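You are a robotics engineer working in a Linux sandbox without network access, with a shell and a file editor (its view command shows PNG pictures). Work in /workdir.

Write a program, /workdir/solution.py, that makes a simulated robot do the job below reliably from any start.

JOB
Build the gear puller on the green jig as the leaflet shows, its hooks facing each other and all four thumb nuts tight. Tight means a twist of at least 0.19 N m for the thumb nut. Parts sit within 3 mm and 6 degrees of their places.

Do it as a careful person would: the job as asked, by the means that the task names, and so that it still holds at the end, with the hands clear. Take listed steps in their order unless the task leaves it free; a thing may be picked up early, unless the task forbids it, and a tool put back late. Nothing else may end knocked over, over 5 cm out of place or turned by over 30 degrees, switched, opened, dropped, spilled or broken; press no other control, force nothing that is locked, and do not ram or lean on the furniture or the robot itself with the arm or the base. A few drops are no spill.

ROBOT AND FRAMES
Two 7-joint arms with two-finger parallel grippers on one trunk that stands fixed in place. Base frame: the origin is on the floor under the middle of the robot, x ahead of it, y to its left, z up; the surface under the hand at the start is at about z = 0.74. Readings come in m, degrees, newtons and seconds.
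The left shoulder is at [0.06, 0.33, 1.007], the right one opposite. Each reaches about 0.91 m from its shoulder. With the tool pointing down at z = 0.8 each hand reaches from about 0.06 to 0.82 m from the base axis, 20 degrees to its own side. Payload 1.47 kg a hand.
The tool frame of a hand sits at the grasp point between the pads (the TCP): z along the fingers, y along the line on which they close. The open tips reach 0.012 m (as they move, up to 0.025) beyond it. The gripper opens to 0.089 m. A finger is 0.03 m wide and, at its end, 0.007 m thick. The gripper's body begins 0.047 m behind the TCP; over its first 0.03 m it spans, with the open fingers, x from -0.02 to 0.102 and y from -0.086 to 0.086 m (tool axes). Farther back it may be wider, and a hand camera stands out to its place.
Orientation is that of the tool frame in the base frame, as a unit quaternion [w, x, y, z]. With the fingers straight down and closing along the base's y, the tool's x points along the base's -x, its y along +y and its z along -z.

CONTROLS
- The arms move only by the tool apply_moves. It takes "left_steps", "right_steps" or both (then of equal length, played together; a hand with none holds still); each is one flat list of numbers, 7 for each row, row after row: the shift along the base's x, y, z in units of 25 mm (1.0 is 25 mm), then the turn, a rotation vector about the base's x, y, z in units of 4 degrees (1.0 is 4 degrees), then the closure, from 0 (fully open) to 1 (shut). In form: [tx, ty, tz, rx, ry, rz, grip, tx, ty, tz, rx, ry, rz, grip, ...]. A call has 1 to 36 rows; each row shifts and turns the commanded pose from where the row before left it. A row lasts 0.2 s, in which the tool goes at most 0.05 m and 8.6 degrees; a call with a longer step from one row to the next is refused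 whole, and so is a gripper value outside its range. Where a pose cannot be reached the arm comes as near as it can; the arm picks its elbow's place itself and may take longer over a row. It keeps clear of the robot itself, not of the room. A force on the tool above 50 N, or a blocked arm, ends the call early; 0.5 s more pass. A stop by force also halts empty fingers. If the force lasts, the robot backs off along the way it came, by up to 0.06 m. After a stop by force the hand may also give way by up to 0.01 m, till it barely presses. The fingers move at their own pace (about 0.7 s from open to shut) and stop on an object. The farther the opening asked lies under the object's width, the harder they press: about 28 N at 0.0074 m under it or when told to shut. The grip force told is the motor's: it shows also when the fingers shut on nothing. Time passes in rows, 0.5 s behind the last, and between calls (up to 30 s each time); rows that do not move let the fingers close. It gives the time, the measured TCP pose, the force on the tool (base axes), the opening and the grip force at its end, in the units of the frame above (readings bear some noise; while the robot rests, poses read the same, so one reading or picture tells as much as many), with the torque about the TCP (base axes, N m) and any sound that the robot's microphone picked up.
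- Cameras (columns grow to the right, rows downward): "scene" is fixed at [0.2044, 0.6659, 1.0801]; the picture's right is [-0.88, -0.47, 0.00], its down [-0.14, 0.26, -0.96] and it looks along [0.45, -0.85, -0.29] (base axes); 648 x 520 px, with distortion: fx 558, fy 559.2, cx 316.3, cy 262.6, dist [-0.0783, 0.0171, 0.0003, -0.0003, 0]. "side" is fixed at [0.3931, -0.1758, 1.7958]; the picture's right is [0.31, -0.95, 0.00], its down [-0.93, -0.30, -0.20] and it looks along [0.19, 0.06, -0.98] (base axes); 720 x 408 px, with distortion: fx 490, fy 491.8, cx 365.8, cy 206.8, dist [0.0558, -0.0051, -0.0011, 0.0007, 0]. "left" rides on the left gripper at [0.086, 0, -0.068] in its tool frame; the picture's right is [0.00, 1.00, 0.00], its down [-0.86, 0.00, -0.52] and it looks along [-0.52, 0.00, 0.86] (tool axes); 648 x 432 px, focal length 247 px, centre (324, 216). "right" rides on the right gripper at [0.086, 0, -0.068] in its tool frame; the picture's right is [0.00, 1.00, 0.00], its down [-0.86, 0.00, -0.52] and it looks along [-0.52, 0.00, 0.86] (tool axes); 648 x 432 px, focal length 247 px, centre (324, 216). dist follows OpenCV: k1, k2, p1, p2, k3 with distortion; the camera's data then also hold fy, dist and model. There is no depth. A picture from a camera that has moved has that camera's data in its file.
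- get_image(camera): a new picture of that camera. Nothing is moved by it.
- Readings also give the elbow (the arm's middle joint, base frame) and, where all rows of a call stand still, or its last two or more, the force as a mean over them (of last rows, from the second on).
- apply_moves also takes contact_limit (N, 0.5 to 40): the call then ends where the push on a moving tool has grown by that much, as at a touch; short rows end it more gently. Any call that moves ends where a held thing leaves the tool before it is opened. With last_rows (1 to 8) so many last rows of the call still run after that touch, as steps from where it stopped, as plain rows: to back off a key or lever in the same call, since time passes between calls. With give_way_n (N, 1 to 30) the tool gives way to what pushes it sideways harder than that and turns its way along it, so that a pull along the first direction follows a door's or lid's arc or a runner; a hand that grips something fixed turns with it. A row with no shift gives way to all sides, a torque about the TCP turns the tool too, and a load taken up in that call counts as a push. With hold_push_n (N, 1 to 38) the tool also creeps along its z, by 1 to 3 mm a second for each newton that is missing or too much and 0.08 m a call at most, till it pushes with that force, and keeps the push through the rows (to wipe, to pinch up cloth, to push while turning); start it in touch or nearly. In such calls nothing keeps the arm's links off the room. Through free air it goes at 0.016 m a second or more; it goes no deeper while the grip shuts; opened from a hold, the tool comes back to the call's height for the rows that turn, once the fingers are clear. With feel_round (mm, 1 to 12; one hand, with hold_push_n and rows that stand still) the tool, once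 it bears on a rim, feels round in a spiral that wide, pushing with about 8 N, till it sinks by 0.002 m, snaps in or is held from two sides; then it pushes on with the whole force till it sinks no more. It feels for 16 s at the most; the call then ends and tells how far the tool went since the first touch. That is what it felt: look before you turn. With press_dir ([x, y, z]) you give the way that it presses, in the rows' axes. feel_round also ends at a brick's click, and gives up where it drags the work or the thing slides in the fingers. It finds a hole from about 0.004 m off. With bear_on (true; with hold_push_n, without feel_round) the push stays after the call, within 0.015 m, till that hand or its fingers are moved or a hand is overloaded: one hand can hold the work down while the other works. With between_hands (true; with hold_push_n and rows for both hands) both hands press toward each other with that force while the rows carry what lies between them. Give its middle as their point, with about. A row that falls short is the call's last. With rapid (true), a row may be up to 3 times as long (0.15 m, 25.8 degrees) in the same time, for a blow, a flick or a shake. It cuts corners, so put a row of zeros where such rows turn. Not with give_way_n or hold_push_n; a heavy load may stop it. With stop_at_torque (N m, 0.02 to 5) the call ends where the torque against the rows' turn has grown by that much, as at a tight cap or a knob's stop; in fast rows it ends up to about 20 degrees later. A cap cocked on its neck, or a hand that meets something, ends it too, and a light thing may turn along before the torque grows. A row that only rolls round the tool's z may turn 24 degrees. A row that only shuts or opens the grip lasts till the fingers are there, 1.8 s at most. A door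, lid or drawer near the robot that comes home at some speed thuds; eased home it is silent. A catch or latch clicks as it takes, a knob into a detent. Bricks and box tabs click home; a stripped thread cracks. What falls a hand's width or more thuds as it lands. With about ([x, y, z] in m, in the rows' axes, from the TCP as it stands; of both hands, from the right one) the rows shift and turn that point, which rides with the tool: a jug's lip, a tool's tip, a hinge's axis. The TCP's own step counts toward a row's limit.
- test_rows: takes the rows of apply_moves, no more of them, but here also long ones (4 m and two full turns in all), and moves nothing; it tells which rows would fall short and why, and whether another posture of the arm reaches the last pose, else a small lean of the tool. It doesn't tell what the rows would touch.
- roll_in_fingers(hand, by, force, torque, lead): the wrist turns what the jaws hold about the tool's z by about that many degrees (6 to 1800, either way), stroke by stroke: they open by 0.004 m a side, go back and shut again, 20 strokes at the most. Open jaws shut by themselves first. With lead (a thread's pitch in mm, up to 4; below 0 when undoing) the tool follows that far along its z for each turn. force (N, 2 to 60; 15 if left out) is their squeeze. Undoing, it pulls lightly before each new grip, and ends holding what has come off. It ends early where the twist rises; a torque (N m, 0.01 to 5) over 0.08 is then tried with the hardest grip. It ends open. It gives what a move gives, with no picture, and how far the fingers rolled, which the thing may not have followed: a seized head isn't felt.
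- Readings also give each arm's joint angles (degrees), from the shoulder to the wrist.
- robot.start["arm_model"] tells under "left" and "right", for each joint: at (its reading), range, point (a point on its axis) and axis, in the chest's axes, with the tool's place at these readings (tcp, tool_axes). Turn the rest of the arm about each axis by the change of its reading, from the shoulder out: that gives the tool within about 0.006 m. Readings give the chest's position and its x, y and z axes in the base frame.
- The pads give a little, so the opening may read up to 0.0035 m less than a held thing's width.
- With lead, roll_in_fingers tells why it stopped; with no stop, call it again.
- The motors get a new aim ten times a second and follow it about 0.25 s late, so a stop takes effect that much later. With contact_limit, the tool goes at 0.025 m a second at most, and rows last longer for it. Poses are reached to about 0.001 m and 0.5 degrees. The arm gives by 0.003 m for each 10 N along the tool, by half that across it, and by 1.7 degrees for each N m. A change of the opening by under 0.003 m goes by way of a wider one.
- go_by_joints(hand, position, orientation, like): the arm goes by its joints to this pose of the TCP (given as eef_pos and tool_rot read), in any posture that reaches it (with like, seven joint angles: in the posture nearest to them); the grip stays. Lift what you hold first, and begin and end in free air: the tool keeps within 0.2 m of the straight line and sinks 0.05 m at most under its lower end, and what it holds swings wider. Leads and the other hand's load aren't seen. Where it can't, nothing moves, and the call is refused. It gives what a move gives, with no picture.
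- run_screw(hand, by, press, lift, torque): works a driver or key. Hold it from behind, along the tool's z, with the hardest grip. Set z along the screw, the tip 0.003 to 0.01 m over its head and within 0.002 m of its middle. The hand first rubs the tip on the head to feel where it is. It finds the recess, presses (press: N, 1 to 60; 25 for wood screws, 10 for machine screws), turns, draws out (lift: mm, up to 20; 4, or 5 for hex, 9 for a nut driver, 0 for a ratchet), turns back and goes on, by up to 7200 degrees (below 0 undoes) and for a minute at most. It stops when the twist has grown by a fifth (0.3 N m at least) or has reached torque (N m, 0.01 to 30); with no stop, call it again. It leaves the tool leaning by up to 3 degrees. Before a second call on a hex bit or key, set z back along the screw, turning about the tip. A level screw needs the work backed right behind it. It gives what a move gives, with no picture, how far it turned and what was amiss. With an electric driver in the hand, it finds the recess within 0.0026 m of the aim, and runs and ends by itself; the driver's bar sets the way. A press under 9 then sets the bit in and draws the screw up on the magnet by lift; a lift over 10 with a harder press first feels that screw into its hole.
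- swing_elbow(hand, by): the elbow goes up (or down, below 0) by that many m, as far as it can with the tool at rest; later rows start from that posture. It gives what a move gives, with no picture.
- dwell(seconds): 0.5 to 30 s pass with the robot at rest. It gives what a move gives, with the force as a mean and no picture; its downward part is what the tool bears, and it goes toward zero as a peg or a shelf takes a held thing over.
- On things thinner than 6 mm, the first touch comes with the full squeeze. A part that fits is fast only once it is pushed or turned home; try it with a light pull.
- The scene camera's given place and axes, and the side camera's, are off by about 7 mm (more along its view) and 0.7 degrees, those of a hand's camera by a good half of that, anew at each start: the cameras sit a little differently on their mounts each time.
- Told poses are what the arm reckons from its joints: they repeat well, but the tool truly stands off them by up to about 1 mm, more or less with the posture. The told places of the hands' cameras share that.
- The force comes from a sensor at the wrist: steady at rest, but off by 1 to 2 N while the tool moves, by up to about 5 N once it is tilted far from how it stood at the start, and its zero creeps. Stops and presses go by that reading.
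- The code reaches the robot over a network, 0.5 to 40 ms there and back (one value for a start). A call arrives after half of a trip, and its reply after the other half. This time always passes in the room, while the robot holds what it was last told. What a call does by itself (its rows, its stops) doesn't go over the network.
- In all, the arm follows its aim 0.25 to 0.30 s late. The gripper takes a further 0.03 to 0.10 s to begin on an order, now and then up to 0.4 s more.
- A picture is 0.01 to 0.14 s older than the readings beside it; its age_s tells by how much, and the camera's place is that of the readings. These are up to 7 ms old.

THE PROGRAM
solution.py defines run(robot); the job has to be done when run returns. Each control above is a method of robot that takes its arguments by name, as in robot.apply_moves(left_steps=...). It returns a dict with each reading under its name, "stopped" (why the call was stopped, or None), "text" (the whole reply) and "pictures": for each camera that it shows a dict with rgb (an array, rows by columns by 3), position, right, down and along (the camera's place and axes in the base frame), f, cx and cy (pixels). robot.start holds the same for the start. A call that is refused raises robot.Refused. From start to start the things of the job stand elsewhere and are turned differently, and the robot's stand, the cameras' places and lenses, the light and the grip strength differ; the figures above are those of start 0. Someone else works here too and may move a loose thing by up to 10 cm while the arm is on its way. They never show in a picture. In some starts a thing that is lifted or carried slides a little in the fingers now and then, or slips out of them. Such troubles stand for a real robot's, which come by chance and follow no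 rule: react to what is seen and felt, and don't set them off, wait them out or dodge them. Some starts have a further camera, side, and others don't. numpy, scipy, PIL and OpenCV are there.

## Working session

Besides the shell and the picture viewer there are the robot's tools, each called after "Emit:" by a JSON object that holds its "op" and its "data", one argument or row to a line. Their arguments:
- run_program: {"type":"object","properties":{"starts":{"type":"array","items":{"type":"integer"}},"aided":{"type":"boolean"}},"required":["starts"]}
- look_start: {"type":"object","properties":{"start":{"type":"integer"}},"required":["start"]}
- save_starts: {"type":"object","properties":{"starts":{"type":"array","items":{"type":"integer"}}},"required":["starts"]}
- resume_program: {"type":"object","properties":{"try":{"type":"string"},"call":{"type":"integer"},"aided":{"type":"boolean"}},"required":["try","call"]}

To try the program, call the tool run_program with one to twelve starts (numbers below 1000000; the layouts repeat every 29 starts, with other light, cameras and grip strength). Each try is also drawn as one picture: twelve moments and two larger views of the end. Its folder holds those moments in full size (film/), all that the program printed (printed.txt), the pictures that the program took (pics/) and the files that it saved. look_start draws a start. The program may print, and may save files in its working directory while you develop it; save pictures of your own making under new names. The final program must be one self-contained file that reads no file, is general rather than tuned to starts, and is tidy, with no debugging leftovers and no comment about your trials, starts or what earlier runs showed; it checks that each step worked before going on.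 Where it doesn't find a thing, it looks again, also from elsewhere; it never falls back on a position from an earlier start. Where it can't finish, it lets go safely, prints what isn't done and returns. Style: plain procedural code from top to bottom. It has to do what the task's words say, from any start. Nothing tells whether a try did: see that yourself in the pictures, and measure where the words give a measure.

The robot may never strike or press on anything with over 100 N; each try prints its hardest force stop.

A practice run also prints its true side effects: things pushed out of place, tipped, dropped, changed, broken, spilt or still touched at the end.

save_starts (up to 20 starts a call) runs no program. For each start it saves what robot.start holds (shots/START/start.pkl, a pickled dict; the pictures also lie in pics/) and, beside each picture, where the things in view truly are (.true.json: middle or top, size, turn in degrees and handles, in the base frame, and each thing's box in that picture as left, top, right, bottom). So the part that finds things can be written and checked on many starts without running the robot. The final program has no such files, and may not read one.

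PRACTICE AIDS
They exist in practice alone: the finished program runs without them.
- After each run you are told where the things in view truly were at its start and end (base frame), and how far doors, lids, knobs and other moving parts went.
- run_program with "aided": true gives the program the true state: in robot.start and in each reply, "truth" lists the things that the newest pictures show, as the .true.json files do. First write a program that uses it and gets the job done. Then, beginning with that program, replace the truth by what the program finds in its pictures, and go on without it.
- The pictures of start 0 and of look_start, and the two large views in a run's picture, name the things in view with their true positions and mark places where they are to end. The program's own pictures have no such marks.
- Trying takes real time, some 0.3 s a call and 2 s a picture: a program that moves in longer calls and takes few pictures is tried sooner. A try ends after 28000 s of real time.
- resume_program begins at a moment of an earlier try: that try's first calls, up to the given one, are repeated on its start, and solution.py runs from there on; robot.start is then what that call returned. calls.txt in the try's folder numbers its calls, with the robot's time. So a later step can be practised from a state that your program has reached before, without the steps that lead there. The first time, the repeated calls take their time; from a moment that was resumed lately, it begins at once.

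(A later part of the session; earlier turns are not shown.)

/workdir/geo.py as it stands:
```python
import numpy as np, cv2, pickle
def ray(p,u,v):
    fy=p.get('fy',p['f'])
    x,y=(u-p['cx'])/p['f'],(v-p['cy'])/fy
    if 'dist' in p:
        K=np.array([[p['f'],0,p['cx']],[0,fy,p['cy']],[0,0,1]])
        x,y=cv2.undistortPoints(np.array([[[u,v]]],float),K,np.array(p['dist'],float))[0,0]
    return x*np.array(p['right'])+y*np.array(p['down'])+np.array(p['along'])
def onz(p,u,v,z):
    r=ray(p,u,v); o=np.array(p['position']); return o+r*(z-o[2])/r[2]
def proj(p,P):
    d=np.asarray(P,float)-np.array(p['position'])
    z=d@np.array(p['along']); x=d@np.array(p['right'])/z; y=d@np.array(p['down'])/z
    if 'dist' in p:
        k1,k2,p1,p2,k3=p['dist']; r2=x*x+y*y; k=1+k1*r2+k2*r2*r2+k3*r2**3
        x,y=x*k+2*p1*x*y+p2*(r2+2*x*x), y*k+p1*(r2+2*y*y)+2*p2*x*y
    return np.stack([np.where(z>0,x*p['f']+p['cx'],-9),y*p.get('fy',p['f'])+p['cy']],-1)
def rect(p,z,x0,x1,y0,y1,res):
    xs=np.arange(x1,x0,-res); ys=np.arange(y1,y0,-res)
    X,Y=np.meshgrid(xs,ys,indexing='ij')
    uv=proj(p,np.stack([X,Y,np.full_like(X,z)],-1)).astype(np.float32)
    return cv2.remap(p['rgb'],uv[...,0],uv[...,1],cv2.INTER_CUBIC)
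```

View /workdir/pics/m0.png

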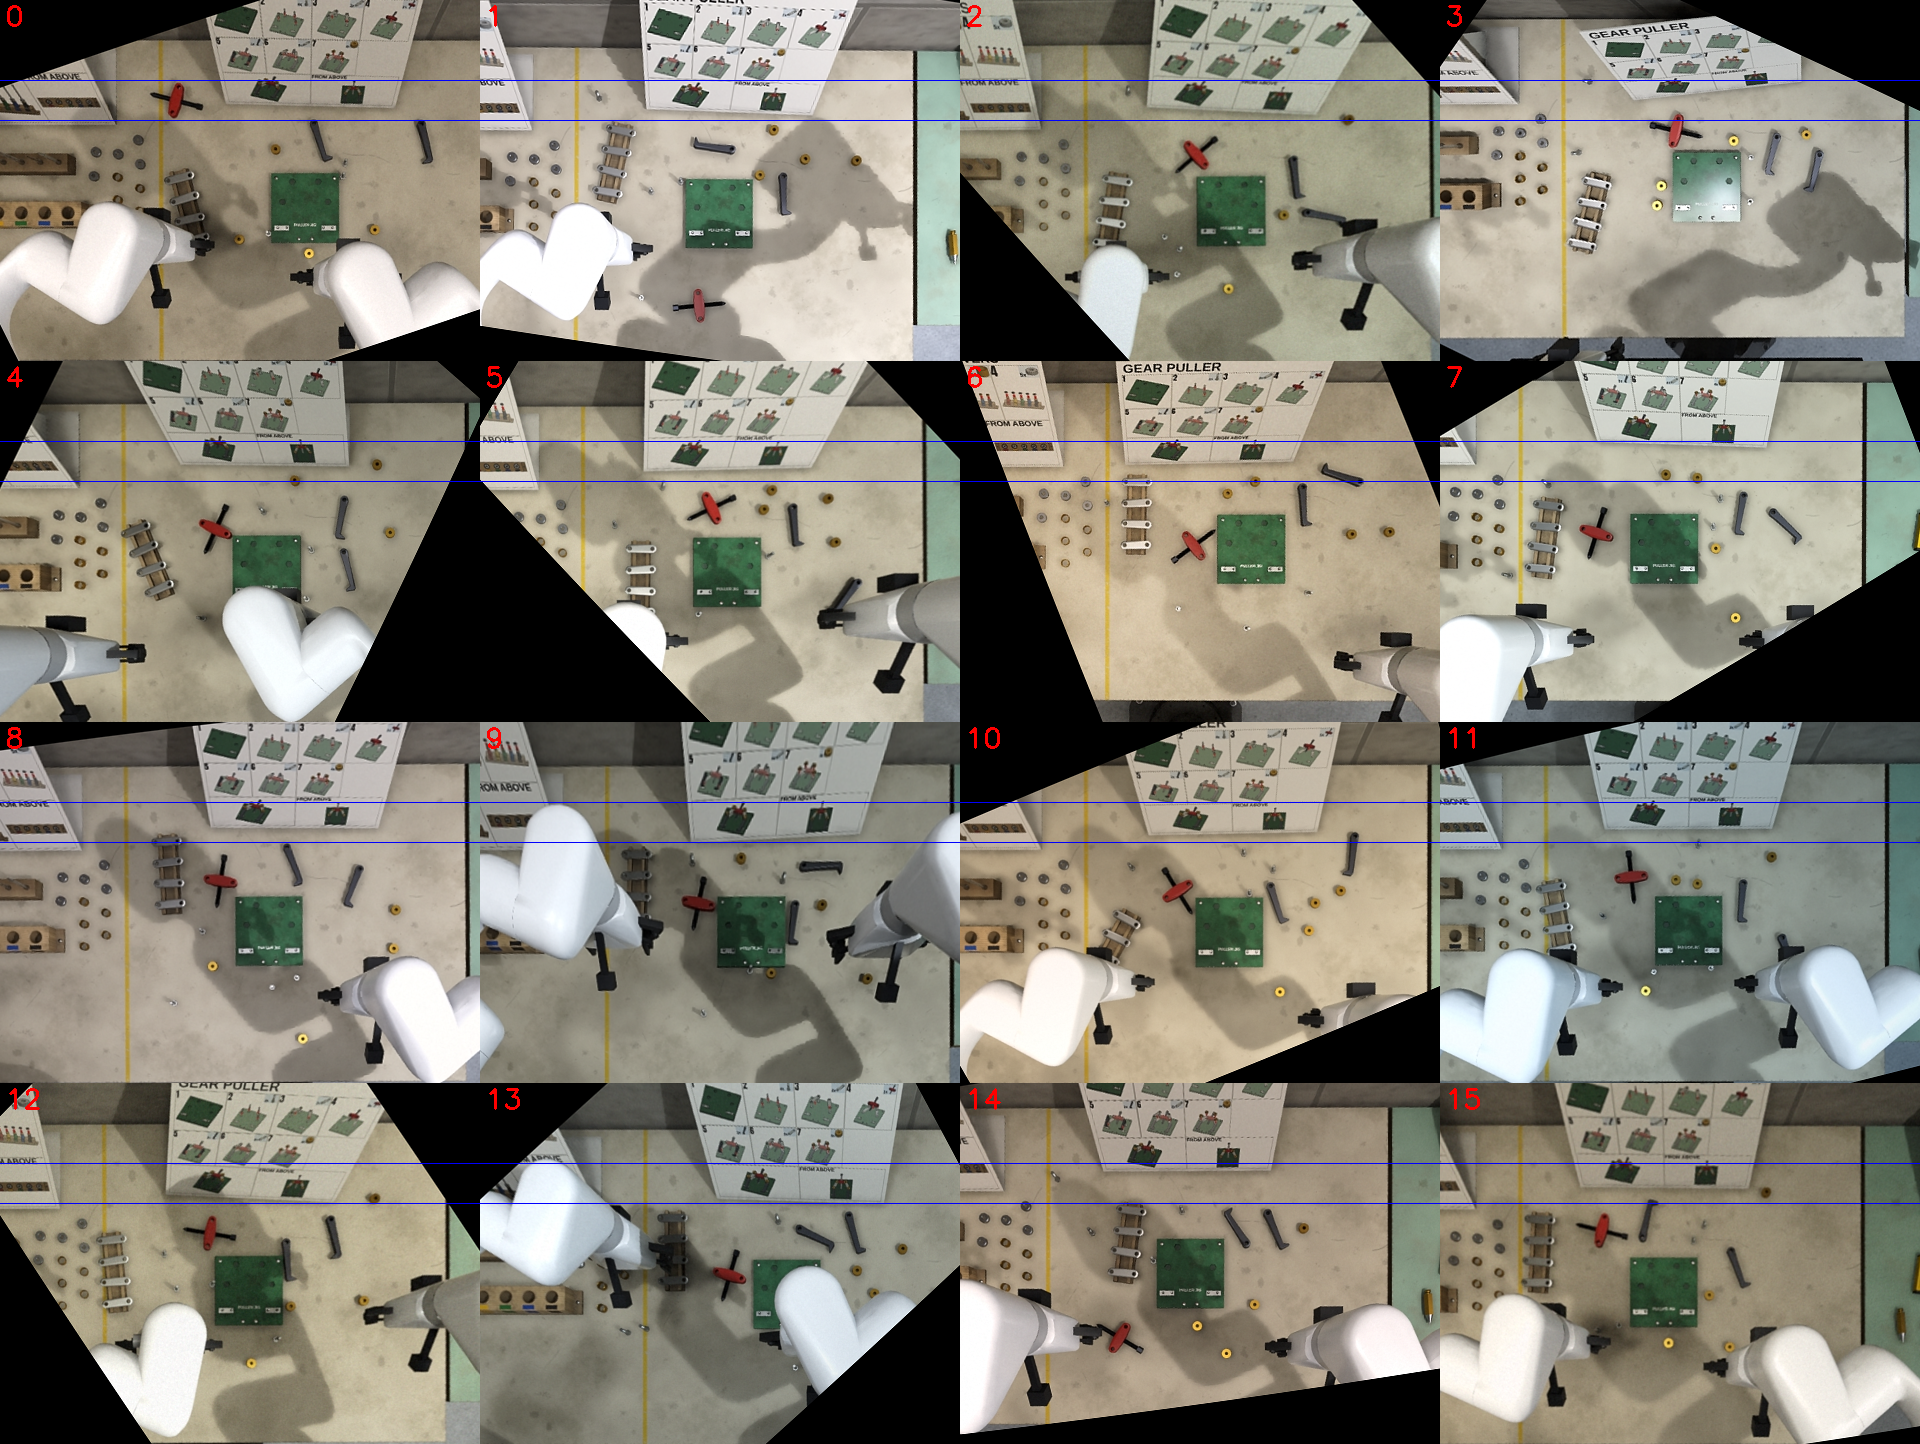

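```bash
cd /workdir; cat > kin0.py <<'E'
import numpy as np, pickle
from scipy.spatial.transform import Rotation as Rot
def fk(m,q):
    R=np.eye(3); t=np.zeros(3); pts=[]; axs=[]
    for p,a,d in zip(m['point'],m['axis'],np.radians(np.array(q)-m['at'])):
        p=np.array(p); a=np.array(a)/np.linalg.norm(a)
        pts.append(R@p+t); axs.append(R@a)
        Rj=Rot.from_rotvec(a*d).as_matrix()
        t=t+R@(p-Rj@p); R=R@Rj
    return R@np.array(m['tcp'])+t+[0,0,1.007], R@np.array(m['tool_axes']).T, np.array(pts)+[0,0,1.007], np.array(axs)
E
python3 -c "
from kin0 import *
np.set_printoptions(precision=4,suppress=True)
for s in (0,5):
  d=pickle.load(open('shots/%d/start.pkl'%s,'rb'))
  for h in ('left','right'):
    m=d['arm_model'][h]
    p,R,pts,axs=fk(m,[0]*7); print(h,p,R.round(3).tolist()); print(np.hstack([pts,axs]))
import json
for s in range(29):
    d=pickle.load(open('shots/%d/start.pkl'%s,'rb')); print(s,d['left_joint angles'],d['right_joint angles'],d['pictures']['left']['f'],d['pictures']['right']['f'],d['pictures']['left']['rgb'].shape)
"
```

```text
left [-0.041   0.3298  1.8893] [[-1.0, 0.0, 0.0], [-0.0, -1.0, -0.0], [0.0, -0.0, 1.0]]
[[ 0.06    0.33    1.007   0.      0.     -1.    ]
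 [ 0.06    0.33    1.007   0.0001  1.      0.    ]
 [ 0.06    0.3299  1.3    -0.     -0.     -1.    ]
 [ 0.1125  0.33    1.3    -0.      1.      0.    ]
 [ 0.0351  0.33    1.6426 -0.0001  0.0001 -1.    ]
 [ 0.0351  0.33    1.6426 -0.      1.      0.0001]
 [-0.041   0.3299  1.7395 -0.0001  0.0001 -1.    ]]
right [-0.0411 -0.33    1.8893] [[-1.0, -0.0, 0.0], [0.0, -1.0, 0.0], [0.0, 0.0, 1.0]]
[[ 0.06   -0.33    1.007   0.      0.      1.    ]
 [ 0.06   -0.33    1.007   0.0001  1.      0.    ]
 [ 0.06   -0.33    1.3     0.0001 -0.      1.    ]
 [ 0.1125 -0.33    1.3     0.0001  1.      0.    ]
 [ 0.035  -0.33    1.6425  0.     -0.      1.    ]
 [ 0.035  -0.33    1.6425  0.0001  1.      0.    ]
 [-0.041  -0.3301  1.7395  0.0001  0.0001  1.    ]]
left [-0.041   0.3299  1.8894] [[-1.0, -0.0, 0.0], [0.0, -1.0, -0.0], [0.0, -0.0, 1.0]]
[[ 0.06    0.33    1.007   0.      0.     -1.    ]
 [ 0.06    0.33    1.007  -0.0001  1.      0.    ]
 [ 0.06    0.33    1.3    -0.      0.     -1.    ]
 [ 0.1125  0.33    1.3    -0.0001  1.      0.    ]
 [ 0.0351  0.33    1.6426 -0.      0.0001 -1.    ]
 [ 0.0351  0.33    1.6426  0.      1.      0.0001]
 [-0.041   0.33    1.7396 -0.      0.     -1.    ]]
right [-0.041  -0.33    1.8894] [[-1.0, -0.0, -0.0], [0.0, -1.0, 0.0], [-0.0, 0.0, 1.0]]
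[[ 0.06   -0.33    1.007   0.      0.      1.    ]
 [ 0.06   -0.33    1.007   0.0001  1.      0.    ]
 [ 0.0599 -0.33    1.3    -0.     -0.      1.    ]
 [ 0.1124 -0.33    1.3     0.0001  1.      0.    ]
 [ 0.0349 -0.33    1.6426 -0.0001 -0.      1.    ]
 [ 0.0349 -0.33    1.6426  0.0001  1.     -0.    ]
 [-0.041  -0.33    1.7397 -0.0001  0.      1.    ]]
0 [27.3, -0.7, 5.5, 112.1, 0.1, 68.6, -147.2] [77.1, -37.8, -43.5, 121.4, -25.0, 88.1, -138.9] 247.1 247.1 (432, 648, 3)
1 [77.7, -25.0, -53.1, 123.7, -20.8, 72.9, -146.4] [-48.3, -15.5, 9.2, 115.3, 2.5, 80.0, 140.0] 247.1 247.1 (432, 648, 3)
2 [37.8, -21.3, -16.3, 128.4, -6.1, 72.2, -155.5] [86.5, -20.5, -51.5, 113.5, -16.3, 80.0, -140.2] 247.1 247.1 (432, 648, 3)
3 [38.0, -14.7, -0.9, 114.5, -0.2, 80.2, -142.7] [-38.7, -14.7, -8.1, 125.8, -2.2, 68.8, 134.3] 247.1 247.1 (432, 648, 3)
4 [60.6, -19.9, -21.1, 116.0, -7.1, 82.7, -138.5] [80.1, -32.1, -46.2, 119.6, -22.7, 84.3, -139.0] 247.1 247.1 (432, 648, 3)
5 [36.9, -24.0, -15.9, 124.2, -6.5, 78.9, -156.5] [86.9, -19.3, -51.8, 112.1, -15.3, 80.2, -140.5] 247.1 247.1 (432, 648, 3)
6 [-48.4, -15.4, 11.4, 112.6, 3.1, 82.5, 142.1] [73.8, -43.8, -41.4, 125.2, -27.3, 90.4, -138.9] 247.1 247.1 (432, 648, 3)
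7 [38.4, -20.1, -15.7, 124.1, -5.5, 75.4, -154.9] [80.3, -31.9, -46.6, 120.2, -22.8, 83.6, -138.8] 247.1 247.1 (432, 648, 3)
8 [-32.5, -15.2, -1.3, 114.9, -0.4, 80.3, 146.3] [76.8, -38.5, -42.7, 120.3, -25.0, 90.1, -139.1] 247.1 247.1 (432, 648, 3)
9 [38.8, -18.3, -15.3, 123.3, -4.9, 74.5, -154.3] [75.8, -39.0, -43.7, 124.8, -25.9, 86.0, -138.9] 247.1 247.1 (432, 648, 3)
10 [39.8, -10.2, -12.8, 122.9, -2.4, 67.0, -151.8] [73.9, -44.5, -39.9, 122.0, -26.9, 94.5, -139.2] 247.1 247.1 (432, 648, 3)
11 [39.0, -17.9, -15.1, 121.4, -4.7, 76.0, -154.2] [82.5, -24.0, -50.7, 122.9, -19.1, 73.6, -140.0] 247.1 247.1 (432, 648, 3)
12 [38.2, -19.5, -14.8, 119.2, -5.0, 79.5, -154.9] [78.5, -18.6, -61.1, 122.5, -17.6, 67.7, -154.4] 247.1 247.1 (432, 648, 3)
13 [-4.6, 19.1, 35.3, 93.5, -11.4, 71.0, -147.7] [75.5, -41.0, -41.9, 122.0, -26.0, 90.8, -139.0] 247.1 247.1 (432, 648, 3)
14 [62.7, -21.7, -40.1, 112.2, -13.9, 84.8, -154.0] [83.4, -26.7, -48.5, 116.1, -20.0, 82.8, -139.3] 247.1 247.1 (432, 648, 3)
15 [38.1, -20.3, -15.9, 126.5, -5.7, 73.3, -155.1] [61.5, -22.0, -22.5, 118.9, -8.3, 81.7, -138.3] 247.1 247.1 (432, 648, 3)
16 [82.4, -43.0, -47.2, 124.9, -30.0, 87.8, -134.6] [29.0, -0.6, 4.0, 111.2, 0.0, 69.3, -147.1] 247.1 247.1 (432, 648, 3)
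17 [52.5, -37.0, -28.9, 123.8, -17.0, 89.6, -151.2] [42.3, -8.2, -13.5, 117.5, -2.0, 70.4, -150.4] 247.1 247.1 (432, 648, 3)
18 [39.6, -15.2, -14.4, 120.0, -3.9, 74.7, -153.2] [81.5, -31.1, -48.3, 122.1, -23.1, 80.6, -138.3] 247.1 247.1 (432, 648, 3)
19 [38.7, -18.4, -14.9, 120.4, -4.8, 77.6, -154.4] [82.3, -29.5, -48.7, 120.5, -22.1, 80.7, -138.6] 247.1 247.1 (432, 648, 3)
20 [78.8, -47.4, -49.9, 126.3, -34.3, 88.9, -139.2] [47.6, -16.7, -9.9, 113.6, -2.9, 82.9, -141.5] 247.1 247.1 (432, 648, 3)
21 [37.6, -21.6, -15.5, 121.9, -5.7, 79.1, -155.7] [101.5, -32.3, -68.8, 121.6, -31.3, 73.8, -134.2] 247.1 247.1 (432, 648, 3)
22 [70.5, -21.2, -40.7, 120.7, -14.1, 76.2, -144.7] [77.9, -35.6, -44.8, 122.0, -24.3, 85.4, -138.9] 247.1 247.1 (432, 648, 3)
23 [65.5, -25.6, -51.1, 127.7, -20.9, 70.4, -155.3] [35.5, -10.1, 4.0, 111.4, 0.7, 78.7, -140.6] 247.1 247.1 (432, 648, 3)
24 [90.3, -29.1, -67.6, 122.5, -28.4, 71.8, -144.8] [82.1, -25.7, -50.2, 123.3, -20.2, 74.8, -139.6] 247.1 247.1 (432, 648, 3)
25 [-42.8, -14.6, -3.1, 125.8, -0.8, 68.8, 134.5] [43.1, -8.8, -14.0, 111.4, -2.2, 77.1, -150.2] 247.1 247.1 (432, 648, 3)
26 [27.1, -5.3, 2.4, 117.0, 0.2, 68.3, -150.6] [80.9, -29.5, -49.2, 124.7, -22.5, 76.6, -138.9] 247.1 247.1 (432, 648, 3)
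27 [39.6, -10.6, -13.0, 123.6, -2.6, 66.7, -152.1] [64.2, -29.1, -25.3, 120.7, -12.0, 86.1, -137.5] 247.1 247.1 (432, 648, 3)
28 [43.8, -17.6, -7.0, 114.9, -2.2, 82.6, -142.6] [85.4, -24.1, -51.1, 117.6, -19.0, 78.7, -139.2] 247.1 247.1 (432, 648, 3)
```

```bash
cd /workdir; cat > lib0.py <<'E'
import numpy as np, pickle, time
from scipy.spatial.transform import Rotation as Rot
S={}
SH={'left':np.array([0.06,0.33,1.007]),'right':np.array([0.06,-0.33,1.007])}
def rot_of(q): return Rot.from_quat([q[1],q[2],q[3],q[0]]).as_matrix()
def quat_of(R): return [float(x) for x in np.roll(Rot.from_matrix(R).as_quat(),1)]
def unit(v): return v/np.linalg.norm(v)
def tool(cam=0,tilt=0):
    # cam: azimuth of the camera side; tilt>0: fingers lean toward the camera side
    return Rot.from_euler('ZY',[cam,-tilt],degrees=True).as_matrix()@np.diag([1.,-1,-1])
def natural(h,p,R):
    z=R[:,2]; d=np.array(p)-SH[h]
    u=unit(d-(d@z)*z); n=np.cross(u,z)
    w=d-0.247*z-0.076*u; L=np.linalg.norm(w); a,b=0.2977,0.3512
    if L>a+b: return None
    e=unit(w); up=np.cross(e,n)
    A=np.arccos((a*a+L*L-b*b)/(2*a*L)); B=np.arccos((b*b+L*L-a*a)/(2*b*L))
    A2=A+np.arctan2(0.0525,0.293); ua=np.cos(A2)*e+np.sin(A2)*up
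    B2=-B+np.arctan2(0.0775,0.3425); fa=np.cos(B2)*e+np.sin(B2)*up
    ang=lambda x,y,ax: np.arctan2(np.cross(x,y)@ax,x@y)
    j4=ang(ua,fa,n)%(2*np.pi); j6=ang(fa,z,n)
    F=np.column_stack([np.cross(n,ua),n,ua])
    j1,j2,j3=Rot.from_matrix(F).as_euler('ZYZ')
    if abs(j3)>np.pi/2: j1,j2,j3=j1-np.sign(j1)*np.pi,-j2,j3-np.sign(j3)*np.pi
    j7=ang(u,R[:,0],z)
    s=1 if h=='right' else -1
    return np.degrees([s*j1,j2,s*j3,j4,0,j6,s*j7])
def pose(h):
    r=S['r']; return np.array(r[h+'_eef_pos']), rot_of(r[h+'_tool_rot'])
def rep(h,tag,p,R,r):
    S['r']=r; p1,R1=pose(h)
    print(h,tag,np.round(p,4),'err',np.round((p1-p)*1000,1),np.round(Rot.from_matrix(R1@R.T).as_rotvec(degrees=True),2),r['stopped'],r['clock'],r[h+'_joint angles'],'F',r[h+'_force'],r[h+'_opening'])
def go(robot,h,p,R,g=0,step=0.03,still=0,**kw):
    p0,R0=pose(h)
    d=np.array(p)-p0; w=Rot.from_matrix(R@R0.T).as_rotvec(degrees=True)
    n=int(max(1,np.ceil(np.linalg.norm(d)/step),np.ceil(np.linalg.norm(w)/8)))
    rows=[list(d/n/0.025)+list(w/n/4)+[g]]*n+[[0]*6+[g]]*still
    while rows:
        r=robot.apply_moves(**{h+'_steps':[float(x) for row in rows[:36] for x in row]},**kw); rows=rows[36:]
    rep(h,'go',np.array(p),R,r)
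    return r
def gj(robot,h,p,R):
    q=natural(h,p,R)
    r=robot.go_by_joints(hand=h,position=[float(x) for x in p],orientation=quat_of(R),like=[float(x) for x in q])
    print('like',q.round(1)); rep(h,'gj',np.array(p),R,r)
    return r
def snap(robot,h,name):
    r=robot.get_image(camera=h)
    p=dict(r['pictures'][h]); p['tcp'],p['R']=pose(h); p['opening']=S['r'][h+'_opening']; p['truth']=r.get('truth'); p['hand']=h
    pickle.dump(p,open(name+'.pkl','wb'))
    return r
E
python3 -c "
from lib0 import *
from kin0 import fk
d=pickle.load(open('shots/0/start.pkl','rb'))
for h in ('left','right'):
  for p,R in [([0.6,0,0.8],tool(20,10)),([0.4,-0.1,0.9],tool(100,20)),([0.35,0.2,0.9],tool(-60,0))]:
    q=natural(h,p,R); P,Q,_,_=fk(d['arm_model'][h],q); print(q.round(1),(P-p).round(4),np.abs(Q-R).max().round(4))
"
cat lib0.py > solution.py; cat >> solution.py <<'E'
def run(robot):
    S['r']=robot.start
    t=time.time()
    gj(robot,'left',[0.45,0.45,1.0],tool(0,0))
    gj(robot,'right',[0.55,-0.16,0.92],tool(0,0))
    print(time.time()-t)
    h='right'
    for k in range(3):
        r=robot.apply_moves(right_steps=[0]*7); rep(h,'zero',np.array([0.55,-0.16,0.92]),tool(0,0),r)
    for k in range(6):
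        r=robot.apply_moves(right_steps=[0.012,0,0,0,0,0,0]); rep(h,'+.3',np.array([0.55+0.0003*(k+1),-0.16,0.92]),tool(0,0),r)
    for k in range(6):
        r=robot.apply_moves(right_steps=[0,0.012,0,0,0,0,0]); rep(h,'+.3y',np.array([0.5518,-0.16+0.0003*(k+1),0.92]),tool(0,0),r)
    for k in range(3): go(robot,h,[0.55,-0.16,0.92],tool(0,0))
    # jig views
    i=0
    for cam in (0,-60,-120,-60,0,60,120,170):
        go(robot,h,[0.58,-0.16,0.84],tool(cam,0)); 
        if cam!=-60 or i<3: snap(robot,h,'jig%d'%i)
        i+=1
    for cam,tl in ((170,25),(90,25),(0,25),(-90,25)):
        go(robot,h,[0.58,-0.16,0.82],tool(cam,tl)); snap(robot,h,'jig%d'%i); i+=1
    for k in range(2): go(robot,h,[0.58,-0.16,0.82],tool(-90,25))
    print(time.time()-t)
    # nut, bolt, leg
    for name,c,z in (('nut',[0.521,-0.337],0.785),('leg',[0.739,-0.459],0.785),('bolt',[0.654,-0.259],0.80)):
        go(robot,h,pose(h)[0]*[1,1,0]+[0,0,0.87],pose(h)[1])
        go(robot,h,c+[0.87],tool(-90,0))
        for j,(cam,tl,dz) in enumerate(((-90,0,0),(0,0,0),(90,0,0),(90,25,0),(0,25,0))):
            go(robot,h,c+[z+dz+0.015*(name=='leg')],tool(cam,tl)); snap(robot,h,name+str(j))
    go(robot,h,[0.6,-0.35,0.9],tool(0,0))
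    go(robot,h,[0.4,-0.45,0.82],tool(0,0))
    for g in (0,0.2,0.4,0.6,0.7,0.8,0.9,1):
        r=robot.apply_moves(right_steps=[0]*6+[g]); S['r']=r; print(g,r['right_opening'],r['right_finger_force'],r['clock']); snap(robot,h,'fing%d'%(g*100))
    r=robot.apply_moves(right_steps=[0]*7)
    go(robot,h,[0.4,-0.5,1.0],tool(0,0))
    h='left'
    go(robot,h,[0.57,0.125,0.9],tool(0,0))
    for j,(cam,tl) in enumerate(((-90,0),(0,0),(90,0),(90,25),(0,25))):
        go(robot,h,[0.57,0.125,0.81],tool(cam,tl)); snap(robot,h,'strap%d'%j)
    for j,(cam,tl) in enumerate(((0,30),(-30,35),(30,35))):
        go(robot,h,[0.83,0.16,0.80],tool(cam-10,tl)); snap(robot,h,'yoke%d'%j)
    r=robot.test_rows(left_steps=[4,0,0,0,0,0,0,4,0,0,0,0,0,0]); print(r)
    r=robot.test_rows(left_steps=[-4,0,2,0,0,0,0,-4,0,0,0,0,0,0]); print(r)
    print(time.time()-t)
E
```

```text
[ 44.2  39.1 -13.   67.5   0.   68.3  54.5] [ 0.0233 -0.0413  0.1478] 0.0001
[ 67.   34.7 -16.4  54.3   0.  109.9 152. ] [-0.0233 -0.0103  0.1531] 0.0001
[ 24.1 -25.1  -0.  127.2   0.   77.9 -35.9] [ 0.0296 -0.0134  0.1517] 0.0001
[35.  36.3 -3.6 72.2  0.  61.8 12.3] [0.0387 0.0306 0.1471] 0.0001
[ 90.4 -21.4 -63.2 116.9   0.   66.7 -72.1] [ 0.0628 -0.0205  0.1404] 0.0001
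[ 61.3  29.2  -0.   62.9   0.   87.9 121.3] [0.0029 0.0049 0.1551] 0.0001
```

```bash
cd /workdir; sed -i 's/B2=-B+np/B2=-B-np/' lib0.py solution.py; python3 -c "
from lib0 import *
from kin0 import fk
d=pickle.load(open('shots/0/start.pkl','rb'))
for h in ('left','right'):
  for p,R in [([0.6,0,0.8],tool(20,10)),([0.4,-0.1,0.9],tool(100,20)),([0.35,0.2,0.9],tool(-60,0))]:
    q=natural(h,p,R); P,Q,_,_=fk(d['arm_model'][h],q); print(q.round(1),(P-p).round(4),np.abs(Q-R).max().round(4))
"
```

```text
[ 44.2  39.1 -13.   93.    0.   42.8  54.5] [-0.     -0.0001  0.0002] 0.0001
[ 67.   34.7 -16.4  79.8   0.   84.4 152. ] [ 0.     -0.      0.0002] 0.0001
[ 24.1 -25.1  -0.  152.7   0.   52.4 -35.9] [-0.0001 -0.0001  0.0002] 0.0001
[35.  36.3 -3.6 97.7  0.  36.3 12.3] [ 0.0001 -0.0001  0.0002] 0.0001
[ 90.4 -21.4 -63.2 142.4   0.   41.2 -72.1] [-0.     -0.0001  0.0002] 0.0001
[ 61.3  29.2  -0.   88.4   0.   62.4 121.3] [ 0.0002 -0.0002  0.0002] 0.0001
```

Emit:
{"op": "run_program", "data": {
  "starts": [0]
}}

```text
start 0: the program ran to its end; ended at 134 s after 120 calls; force stops 0; side effects: none; picture: runs/004_start0/film.png
truly, at the start (base frame, m): puller bolt middle [0.686, -0.264, 0.76], turned -2.0 degrees; puller bolt middle [0.654, -0.259, 0.76], turned 82.0 degrees; puller bolt middle [0.439, 0.205, 0.76], turned 164.0 degrees; puller bolt middle [0.512, -0.073, 0.76], turned 61.0 degrees; link strap middle [0.496, 0.106, 0.757], turned -74.0 degrees; link strap middle [0.546, 0.119, 0.757], turned -78.0 degrees; link strap middle [0.597, 0.132, 0.757], turned -73.0 degrees; link strap middle [0.647, 0.145, 0.757], turned -76.0 degrees; red puller yoke middle [0.841, 0.155, 0.748], turned 165.0 degrees; puller leg middle [0.743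, -0.204, 0.748], turned 108.0 degrees; puller leg middle [0.739, -0.459, 0.748], turned -75.0 degrees; thumb nut middle [0.497, -0.002, 0.748], turned -75.0 degrees; thumb nut middle [0.462, -0.174, 0.748], turned 27.0 degrees; thumb nut middle [0.72, -0.092, 0.748], turned -136.0 degrees; thumb nut middle [0.521, -0.337, 0.748], turned 65.0 degrees; strap rest middle [0.572, 0.125, 0.747], turned 14.0 degrees
truly, at the end (base frame, m): puller bolt middle [0.686, -0.264, 0.76], turned -2.0 degrees; puller bolt middle [0.654, -0.259, 0.76], turned 82.0 degrees; puller bolt middle [0.439, 0.205, 0.76], turned 164.0 degrees; puller bolt middle [0.512, -0.073, 0.76], turned 61.0 degrees; link strap middle [0.496, 0.106, 0.757], turned -74.0 degrees; link strap middle [0.546, 0.119, 0.757], turned -78.0 degrees; link strap middle [0.597, 0.132, 0.757], turned -73.0 degrees; link strap middle [0.647, 0.145, 0.757], turned -76.0 degrees; red puller yoke middle [0.841, 0.155, 0.748], turned 165.0 degrees; puller leg middle [0.743, -0.204, 0.748], turned 108.0 degrees; puller leg middle [0.75, -0.387, 0.748], turned -69.0 degrees; thumb nut middle [0.497, -0.002, 0.748], turned -75.0 degrees; thumb nut middle [0.462, -0.174, 0.748], turned 27.0 degrees; thumb nut middle [0.72, -0.092, 0.748], turned -136.0 degrees; thumb nut middle [0.521, -0.337, 0.748], turned 65.0 degrees; cup washer middle [0.745, 0.25, 0.744], turned -90.0 degrees
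e 96.2 [41.9, 33.1, -32.1, 117.7, 47.9, 12.7, -27.2] F [0.5, -0.1, 0.4] 0.0889
right go [ 0.6  -0.35  0.9 ] err [-1.2  0.1 -0.2] [0.11 0.23 0.11] None 97.9 [43.2, 25.8, -52.0, 105.7, 23.3, 60.2, -18.2] F [0.0, -0.1, 0.9] 0.0889
right go [ 0.4  -0.45  0.82] err [ 1.2  0.  -0.4] [-0.23  0.    0.23] None 100.8 [45.0, -11.7, -66.0, 149.8, -18.7, 36.4, -5.6] F [0.4, 0.5, 0.2] 0.0889
0 0.0889 0.0 101.6
0.2 0.0707 0.0 102.5
0.4 0.0528 0.0 103.5
0.6 0.0359 0.0 104.4
0.7 0.0268 0.2 105.4
0.8 0.0179 0.1 106.3
0.9 0.0081 0.0 107.3
1 0.0 22.4 108.2
right go [ 0.4 -0.5  1. ] err [0.  0.5 0. ] [ 0.11 -0.11  0.23] None 111.5 [32.5, -30.6, -49.5, 129.1, -23.7, 73.4, -5.8] F [0.2, 0.2, -0.1] 0.0889
left go [0.57  0.125 0.9  ] err [-0.2  0.1 -0.7] [0.   0.11 0.  ] None 114.7 [5.1, 19.7, 18.8, 104.1, -7.4, 57.5, 26.9] F [0.0, 0.2, 0.3] 0.0889
left go [0.57  0.125 0.81 ] err [-0.3  0.   1. ] [-0.32 -0.    0.08] None 117.6 [-5.5, 29.9, 30.1, 108.4, -19.8, 46.7, -54.8] F [0.2, 0.3, 0.3] 0.0889
left go [0.57  0.125 0.81 ] err [-0.4 -0.2  0. ] [-0.11  0.11  0.34] None 120.6 [10.0, 27.1, 13.0, 108.7, -8.1, 45.1, 27.7] F [0.0, -0.3, 0.2] 0.0889
left go [0.57  0.125 0.81 ] err [-0.8  0.  -0.3] [-0.24  0.08 -0.32] None 123.5 [23.1, 26.4, -1.4, 109.0, 1.2, 44.6, 110.8] F [0.1, -0.3, 0.0] 0.0889
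left go [0.57  0.125 0.81 ] err [ 0.3 -0.1  0.2] [ 0.4  -0.08 -0.02] None 125.0 [38.1, 35.8, -9.8, 94.7, -18.2, 63.9, 129.5] F [-0.3, -0.3, -0.3] 0.0889
left go [0.57  0.125 0.81 ] err [0.5 0.4 0.5] [ 0.36  0.18 -0.04] None 128.0 [21.6, 19.6, -1.1, 127.7, -42.0, 12.6, 60.1] F [-0.7, 0.1, 0.5] 0.0889
left go [0.83 0.16 0.8 ] err [-0.6 -0.6 -0.5] [-0.18  0.13  0.09] None 130.3 [2.4, 59.9, 15.5, 66.6, -26.7, 26.3, 18.0] F [-0.5, -0.2, 0.2] 0.0889
left go [0.83 0.16 0.8 ] err [ 0.  -0.4  0.4] [ 0.06 -0.08  0.04] None 131.7 [-14.0, 67.0, 38.8, 66.4, -25.8, 26.6, -24.7] F [-0.6, -0.4, 0.4] 0.0889
left go [0.83 0.16 0.8 ] err [-0.1  1.1 -0.1] [-0.17  0.12 -0.01] None 134.0 [21.0, 60.6, -9.4, 63.8, -25.6, 30.2, 57.8] F [-0.4, -0.2, 0.1] 0.0889
{'stopped': None, 'text': 'left hand would fall short: row 1, 2 (row 1: the arm is stretched; short by 0.055 m and 0.0 degrees; no clear posture reaches the last pose from here)', 'left hand would fall short': 'row 1, 2 (row 1: the arm is stretched; short by 0.055 m and 0.0 degrees; no clear posture reaches the last pose from here)', 'pictures': {}}
{'stopped': None, 'text': 'every row is in reach', 'every row is in reach': '', 'pictures': {}}
163.07656717300415
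```

```bash
cd /workdir; head -48 runs/004_start0/printed.txt | cut -c1-170
```

```text
like [-17.1 -12.9  -0.  125.1   0.   67.9 -17.1]
left gj [0.45 0.45 1.  ] err [-0.2 -0.2 -0.3] [-0.11  0.    0.  ] None 3.3 [-13.1, -13.0, -3.7, 125.2, -0.8, 67.8, -16.4] F [-0.1, -0.5, 0.1] 0.0889
like [ 19.1  11.8   0.  110.3   0.   57.9  19.1]
right gj [ 0.55 -0.16  0.92] err [ 0.  -0.5  0.1] [-0.23  0.11  0.  ] None 7.2 [20.2, 11.9, -1.1, 110.2, 0.0, 58.1, 19.0] F [-0.2, 0.4, -0.4] 0.0889
5.687234401702881
right zero [ 0.55 -0.16  0.92] err [-0.3 -0.5  0.1] [-0.23  0.    0.11] None 7.9 [20.2, 11.8, -1.1, 110.2, 0.0, 58.1, 19.0] F [-0.3, 0.5, -0.3] 0.0889
right zero [ 0.55 -0.16  0.92] err [-0.3 -0.5  0.1] [-0.23  0.    0.11] None 8.6 [20.2, 11.8, -1.1, 110.2, 0.0, 58.1, 19.0] F [-0.3, 0.3, -0.2] 0.0889
right zero [ 0.55 -0.16  0.92] err [-0.3 -0.5  0.1] [-0.23  0.11  0.11] None 9.4 [20.2, 11.8, -1.1, 110.2, 0.0, 58.1, 19.0] F [-0.3, 0.3, -0.1] 0.0889
right +.3 [ 0.5503 -0.16    0.92  ] err [0.2 0.  0. ] [-0.23  0.11  0.11] None 10.1 [20.2, 12.0, -1.1, 110.0, 0.0, 58.2, 19.0] F [-0.1, 0.2, 0.4] 0.0889
right +.3 [ 0.5506 -0.16    0.92  ] err [0.1 0.1 0.1] [-0.23  0.11  0.11] None 10.9 [20.2, 12.0, -1.1, 110.0, 0.0, 58.2, 19.0] F [-0.2, 0.2, 0.3] 0.0889
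right +.3 [ 0.5509 -0.16    0.92  ] err [-0.2  0.1  0.1] [-0.23  0.    0.11] None 11.6 [20.2, 12.0, -1.1, 110.0, 0.0, 58.2, 19.0] F [-0.2, 0.3, 0.4] 0.0889
right +.3 [ 0.5512 -0.16    0.92  ] err [-0.5  0.1  0.1] [-0.23  0.11  0.11] None 12.3 [20.2, 12.0, -1.1, 110.0, 0.0, 58.2, 19.0] F [-0.2, 0.4, 0.3] 0.0889
right +.3 [ 0.5515 -0.16    0.92  ] err [-0.1  0.9  0.1] [-0.23  0.11  0.11] None 13.1 [20.2, 12.2, -1.1, 109.7, 0.0, 58.2, 19.0] F [-0.1, 0.2, 0.3] 0.0889
right +.3 [ 0.5518 -0.16    0.92  ] err [-0.3  0.9  0.2] [-0.23  0.    0.11] None 13.8 [20.2, 12.2, -1.1, 109.7, 0.0, 58.2, 19.0] F [0.0, 0.1, 0.1] 0.0889
right +.3y [ 0.5518 -0.1597  0.92  ] err [-0.3  0.6  0.2] [-0.23  0.11  0.11] None 14.6 [20.2, 12.2, -1.1, 109.7, 0.0, 58.2, 19.0] F [0.0, 0.0, 0.1] 0.0889
right +.3y [ 0.5518 -0.1594  0.92  ] err [-0.3  0.2  0.2] [-0.23  0.11  0.11] None 15.3 [20.2, 12.2, -1.1, 109.7, 0.0, 58.2, 19.0] F [0.0, -0.1, 0.1] 0.0889
right +.3y [ 0.5518 -0.1591  0.92  ] err [-0.3  0.   0.2] [-0.23  0.11  0.11] None 16.1 [20.2, 12.2, -1.1, 109.7, 0.0, 58.2, 19.0] F [0.1, 0.0, 0.2] 0.0889
right +.3y [ 0.5518 -0.1588  0.92  ] err [-0.3 -0.3  0.2] [-0.23  0.11  0.11] None 16.8 [20.2, 12.2, -1.1, 109.7, 0.0, 58.2, 19.0] F [-0.1, 0.1, 0.0] 0.0889
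right +.3y [ 0.5518 -0.1585  0.92  ] err [0.  0.4 0.1] [-0.23  0.11  0.11] None 17.6 [20.3, 12.4, -1.0, 109.5, 0.0, 58.3, 19.2] F [0.1, 0.1, 0.0] 0.0889
right +.3y [ 0.5518 -0.1582  0.92  ] err [0.1 0.  0.2] [-0.23  0.11  0.11] None 18.3 [20.3, 12.3, -1.1, 109.5, 0.0, 58.3, 19.1] F [0.3, 0.1, -0.3] 0.0889
right go [ 0.55 -0.16  0.92] err [ 0.2 -0.2  0.1] [ 0.46 -0.23  0.11] None 19.1 [20.0, 11.6, -1.1, 110.6, 0.7, 57.5, 18.4] F [0.1, -0.4, 0.5] 0.0889
right go [ 0.55 -0.16  0.92] err [-0.2  0.2 -0.7] [-0.23  0.   -0.46] None 19.8 [20.3, 11.9, -1.1, 110.2, 0.0, 58.0, 19.6] F [-0.1, -0.2, 0.2] 0.0889
right go [ 0.55 -0.16  0.92] err [-0.1  0.4  0.3] [-0.23  0.    0.11] None 20.5 [20.2, 11.9, -1.1, 110.1, 0.0, 58.1, 19.1] F [-0.2, 0.0, 0.5] 0.0889
right go [ 0.58 -0.16  0.84] err [-0.1 -0.2 -0.3] [0.34 0.23 0.11] None 21.8 [19.0, 23.2, -1.1, 108.4, 1.0, 48.6, 17.2] F [0.2, -0.1, 0.3] 0.0889
right go [ 0.58 -0.16  0.84] err [ 0.  -0.3 -0.2] [ 0.04 -0.16 -0.1 ] None 24.0 [27.7, 23.4, -10.6, 108.6, 5.6, 48.3, 74.3] F [0.3, 0.3, 0.2] 0.0889
right go [ 0.58 -0.16  0.84] err [-0.5  0.3  0.1] [0.26 0.02 0.1 ] None 26.2 [36.3, 24.4, -20.1, 108.3, 11.2, 49.2, 130.5] F [0.2, -0.1, 0.1] 0.0889
right go [ 0.58 -0.16  0.84] err [ 0.8 -0.1 -0.1] [-0.04  0.16  0.25] None 28.3 [27.3, 23.7, -10.1, 108.0, 5.2, 49.0, 74.3] F [0.3, 0.0, -0.1] 0.0889
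right go [ 0.58 -0.16  0.84] err [-0.9  0.1  0.5] [ 0.   -0.46  0.  ] None 30.5 [18.5, 22.7, -0.3, 109.1, -0.1, 47.8, 18.2] F [0.4, -0.2, 0.6] 0.0889
right go [ 0.58 -0.16  0.84] err [ 0.5 -0.3 -1.1] [-0.37  0.18  0.1 ] None 32.6 [9.6, 23.7, 9.4, 108.1, -5.5, 48.8, -38.1] F [0.3, -0.1, 0.3] 0.0889
right go [ 0.58 -0.16  0.84] err [0.1 0.  0.4] [ 0.06  0.1  -0.26] None 34.8 [0.3, 24.4, 19.7, 108.1, -10.5, 49.3, -94.5] F [0.2, -0.1, 0.0] 0.0889
right go [ 0.58 -0.16  0.84] err [ 0.  -0.4 -0.9] [-0.11  0.01  0.02] None 36.8 [-7.4, 26.0, 28.3, 108.1, -15.9, 49.8, -141.2] F [0.5, -0.1, 0.2] 0.0889
right go [ 0.58 -0.16  0.82] err [0.6 0.4 0.4] [ 0.11  0.05 -0.13] None 38.9 [-5.7, 46.7, 28.5, 78.0, -8.5, 82.0, -148.2] F [0.2, 0.0, 0.0] 0.0889
right go [ 0.58 -0.16  0.82] err [-1.   0.4 -0.1] [-0.09 -0.06 -0.1 ] None 42.2 [-12.4, 25.7, 25.2, 115.2, 22.4, 38.8, -97.0] F [0.1, -0.1, 0.5] 0.0889
right go [ 0.58 -0.16  0.82] err [ 0.4 -0.4  0.3] [-0.11 -0.07 -0.02] None 45.2 [54.8, 21.3, -33.8, 131.8, 9.1, 7.3, 16.4] F [0.1, 0.0, 0.1] 0.0889
right go [ 0.58 -0.16  0.82] err [0.2 0.4 0. ] [-0.16  0.07  0.32] None 48.2 [73.4, 52.9, -60.8, 97.0, 23.5, 63.7, 98.8] F [0.6, -0.3, -0.4] 0.0889
right go [ 0.58 -0.16  0.82] err [0.  0.  0.3] [ 0.09 -0.32 -0.34] None 48.9 [73.5, 52.8, -60.9, 97.3, 23.7, 63.5, 99.2] F [0.4, -0.2, 0.3] 0.0889
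right go [ 0.58 -0.16  0.82] err [ 0.  -0.3 -0.7] [-0.07  0.13  0.22] None 49.6 [73.3, 52.9, -60.7, 97.0, 23.4, 63.7, 98.7] F [0.2, -0.1, 0.0] 0.0889
58.17537593841553
right go [ 0.58   -0.1603  0.87  ] err [-0.4  0.7  0.2] [0. 0. 0.] None 50.8 [75.3, 49.7, -65.0, 95.0, 21.3, 69.3, 97.9] F [-0.2, 0.0, 0.2] 0.0889
right go [ 0.521 -0.337  0.87 ] err [ 0.  -0.4  0.5] [ 0.32  0.   -0.08] None 52.8 [71.0, 20.9, -75.4, 126.0, 26.5, 51.7, 69.5] F [-0.1, 0.1, 0.3] 0.0889
right go [ 0.521 -0.337  0.785] err [-0.5 -0.1 -0.5] [-0.16  0.32 -0.  ] None 54.0 [56.8, 30.4, -58.0, 128.0, 39.3, 42.2, 61.4] F [-0.1, 0.1, 0.2] 0.0889
right go [ 0.521 -0.337  0.785] err [ 0.   0.1 -0.2] [ 0.34 -0.11  0.34] None 56.9 [40.5, 21.4, -41.0, 129.6, 24.4, 36.3, -18.9] F [0.3, -0.2, 0.0] 0.0889
right go [ 0.521 -0.337  0.785] err [-0.2  0.2 -0.1] [-0.08  0.24 -0.32] None 59.9 [24.6, 17.8, -25.1, 130.1, 12.9, 34.6, -99.8] F [0.0, -0.1, 0.4] 0.0889
right go [ 0.521 -0.337  0.785] err [ 0.6 -0.2  0.2] [-0.17 -0.18  0.04] None 61.4 [7.0, 20.6, -17.5, 124.9, 42.8, 48.6, -132.5] F [0.0, 0.0, 0.6] 0.0889
right go [ 0.521 -0.337  0.785] err [ 0.2 -0.4  0.5] [-0.31 -0.41 -0.19] None 64.3 [21.6, 15.2, -10.7, 140.6, 81.6, -2.6, -70.2] F [0.2, -0.1, 0.6] 0.0889
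right go [ 0.5212 -0.3374  0.87  ] err [-0.4 -0.2 -0.9] [0.09 0.22 0.14] None 65.9 [59.3, -7.5, -64.2, 149.2, -25.6, 9.9, 18.2] F [0.6, 0.2, 0.0] 0.0889
right go [ 0.739 -0.459  0.87 ] err [1.  0.8 0.9] [-0.08  0.08  0.08] None 68.8 [10.1, 61.3, -47.6, 51.5, 41.0, 80.5, 64.1] F [0.5, 0.2, 0.8] 0.0889
right go [ 0.739 -0.459  0.8  ] err [-0.6  0.1 -0.8] [ 0.  0. -0.] None 70.1 [11.4, 64.8, -45.1, 57.5, 42.4, 72.0, 62.4] F [0.2, 0.2, 0.0] 0.0889
```

```bash
cd /workdir; cat > view.py <<'E'
import pickle, cv2, numpy as np
from PIL import Image
from geo import *
def load(f): return pickle.load(open(f,'rb'))
def crop(p,c,w,h,k,im=None):
    u,v=proj(p,c) if len(c)==3 else c
    M=np.array([[k,0,-(u-w/2)*k],[0,k,-(v-h/2)*k]])
    return cv2.warpAffine(p['rgb'] if im is None else im,M,(int(w*k),int(h*k)),flags=cv2.INTER_CUBIC)
def sheet(ims,n,name):
    h=max(i.shape[0] for i in ims); w=max(i.shape[1] for i in ims)
    ims=[cv2.copyMakeBorder(i,0,h-i.shape[0],0,w-i.shape[1],0) for i in ims]
    ims=ims+[ims[0]*0]*(-len(ims)%n)
    Image.fromarray(np.vstack([np.hstack(ims[i:i+n]) for i in range(0,len(ims),n)])).save('pics/'+name+'.png')
E
python3 -c "
from view import *
D='runs/004_start0/'
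ims=[crop(load(D+'nut%d.pkl'%j),[0.521,-0.337,0.748],70,70,4.5) for j in range(5)]
ims+=[crop(load(D+'bolt%d.pkl'%j),[0.654,-0.259,0.76],70,70,4.5) for j in range(5)]
sheet(ims,5,'m')
ims=[load(D+n+'.pkl')['rgb'] for n in ['strap0','strap3','yoke0','leg2','fing80','fing60']]
sheet(ims,3,'m1')
"
```

```text
(no output)
```

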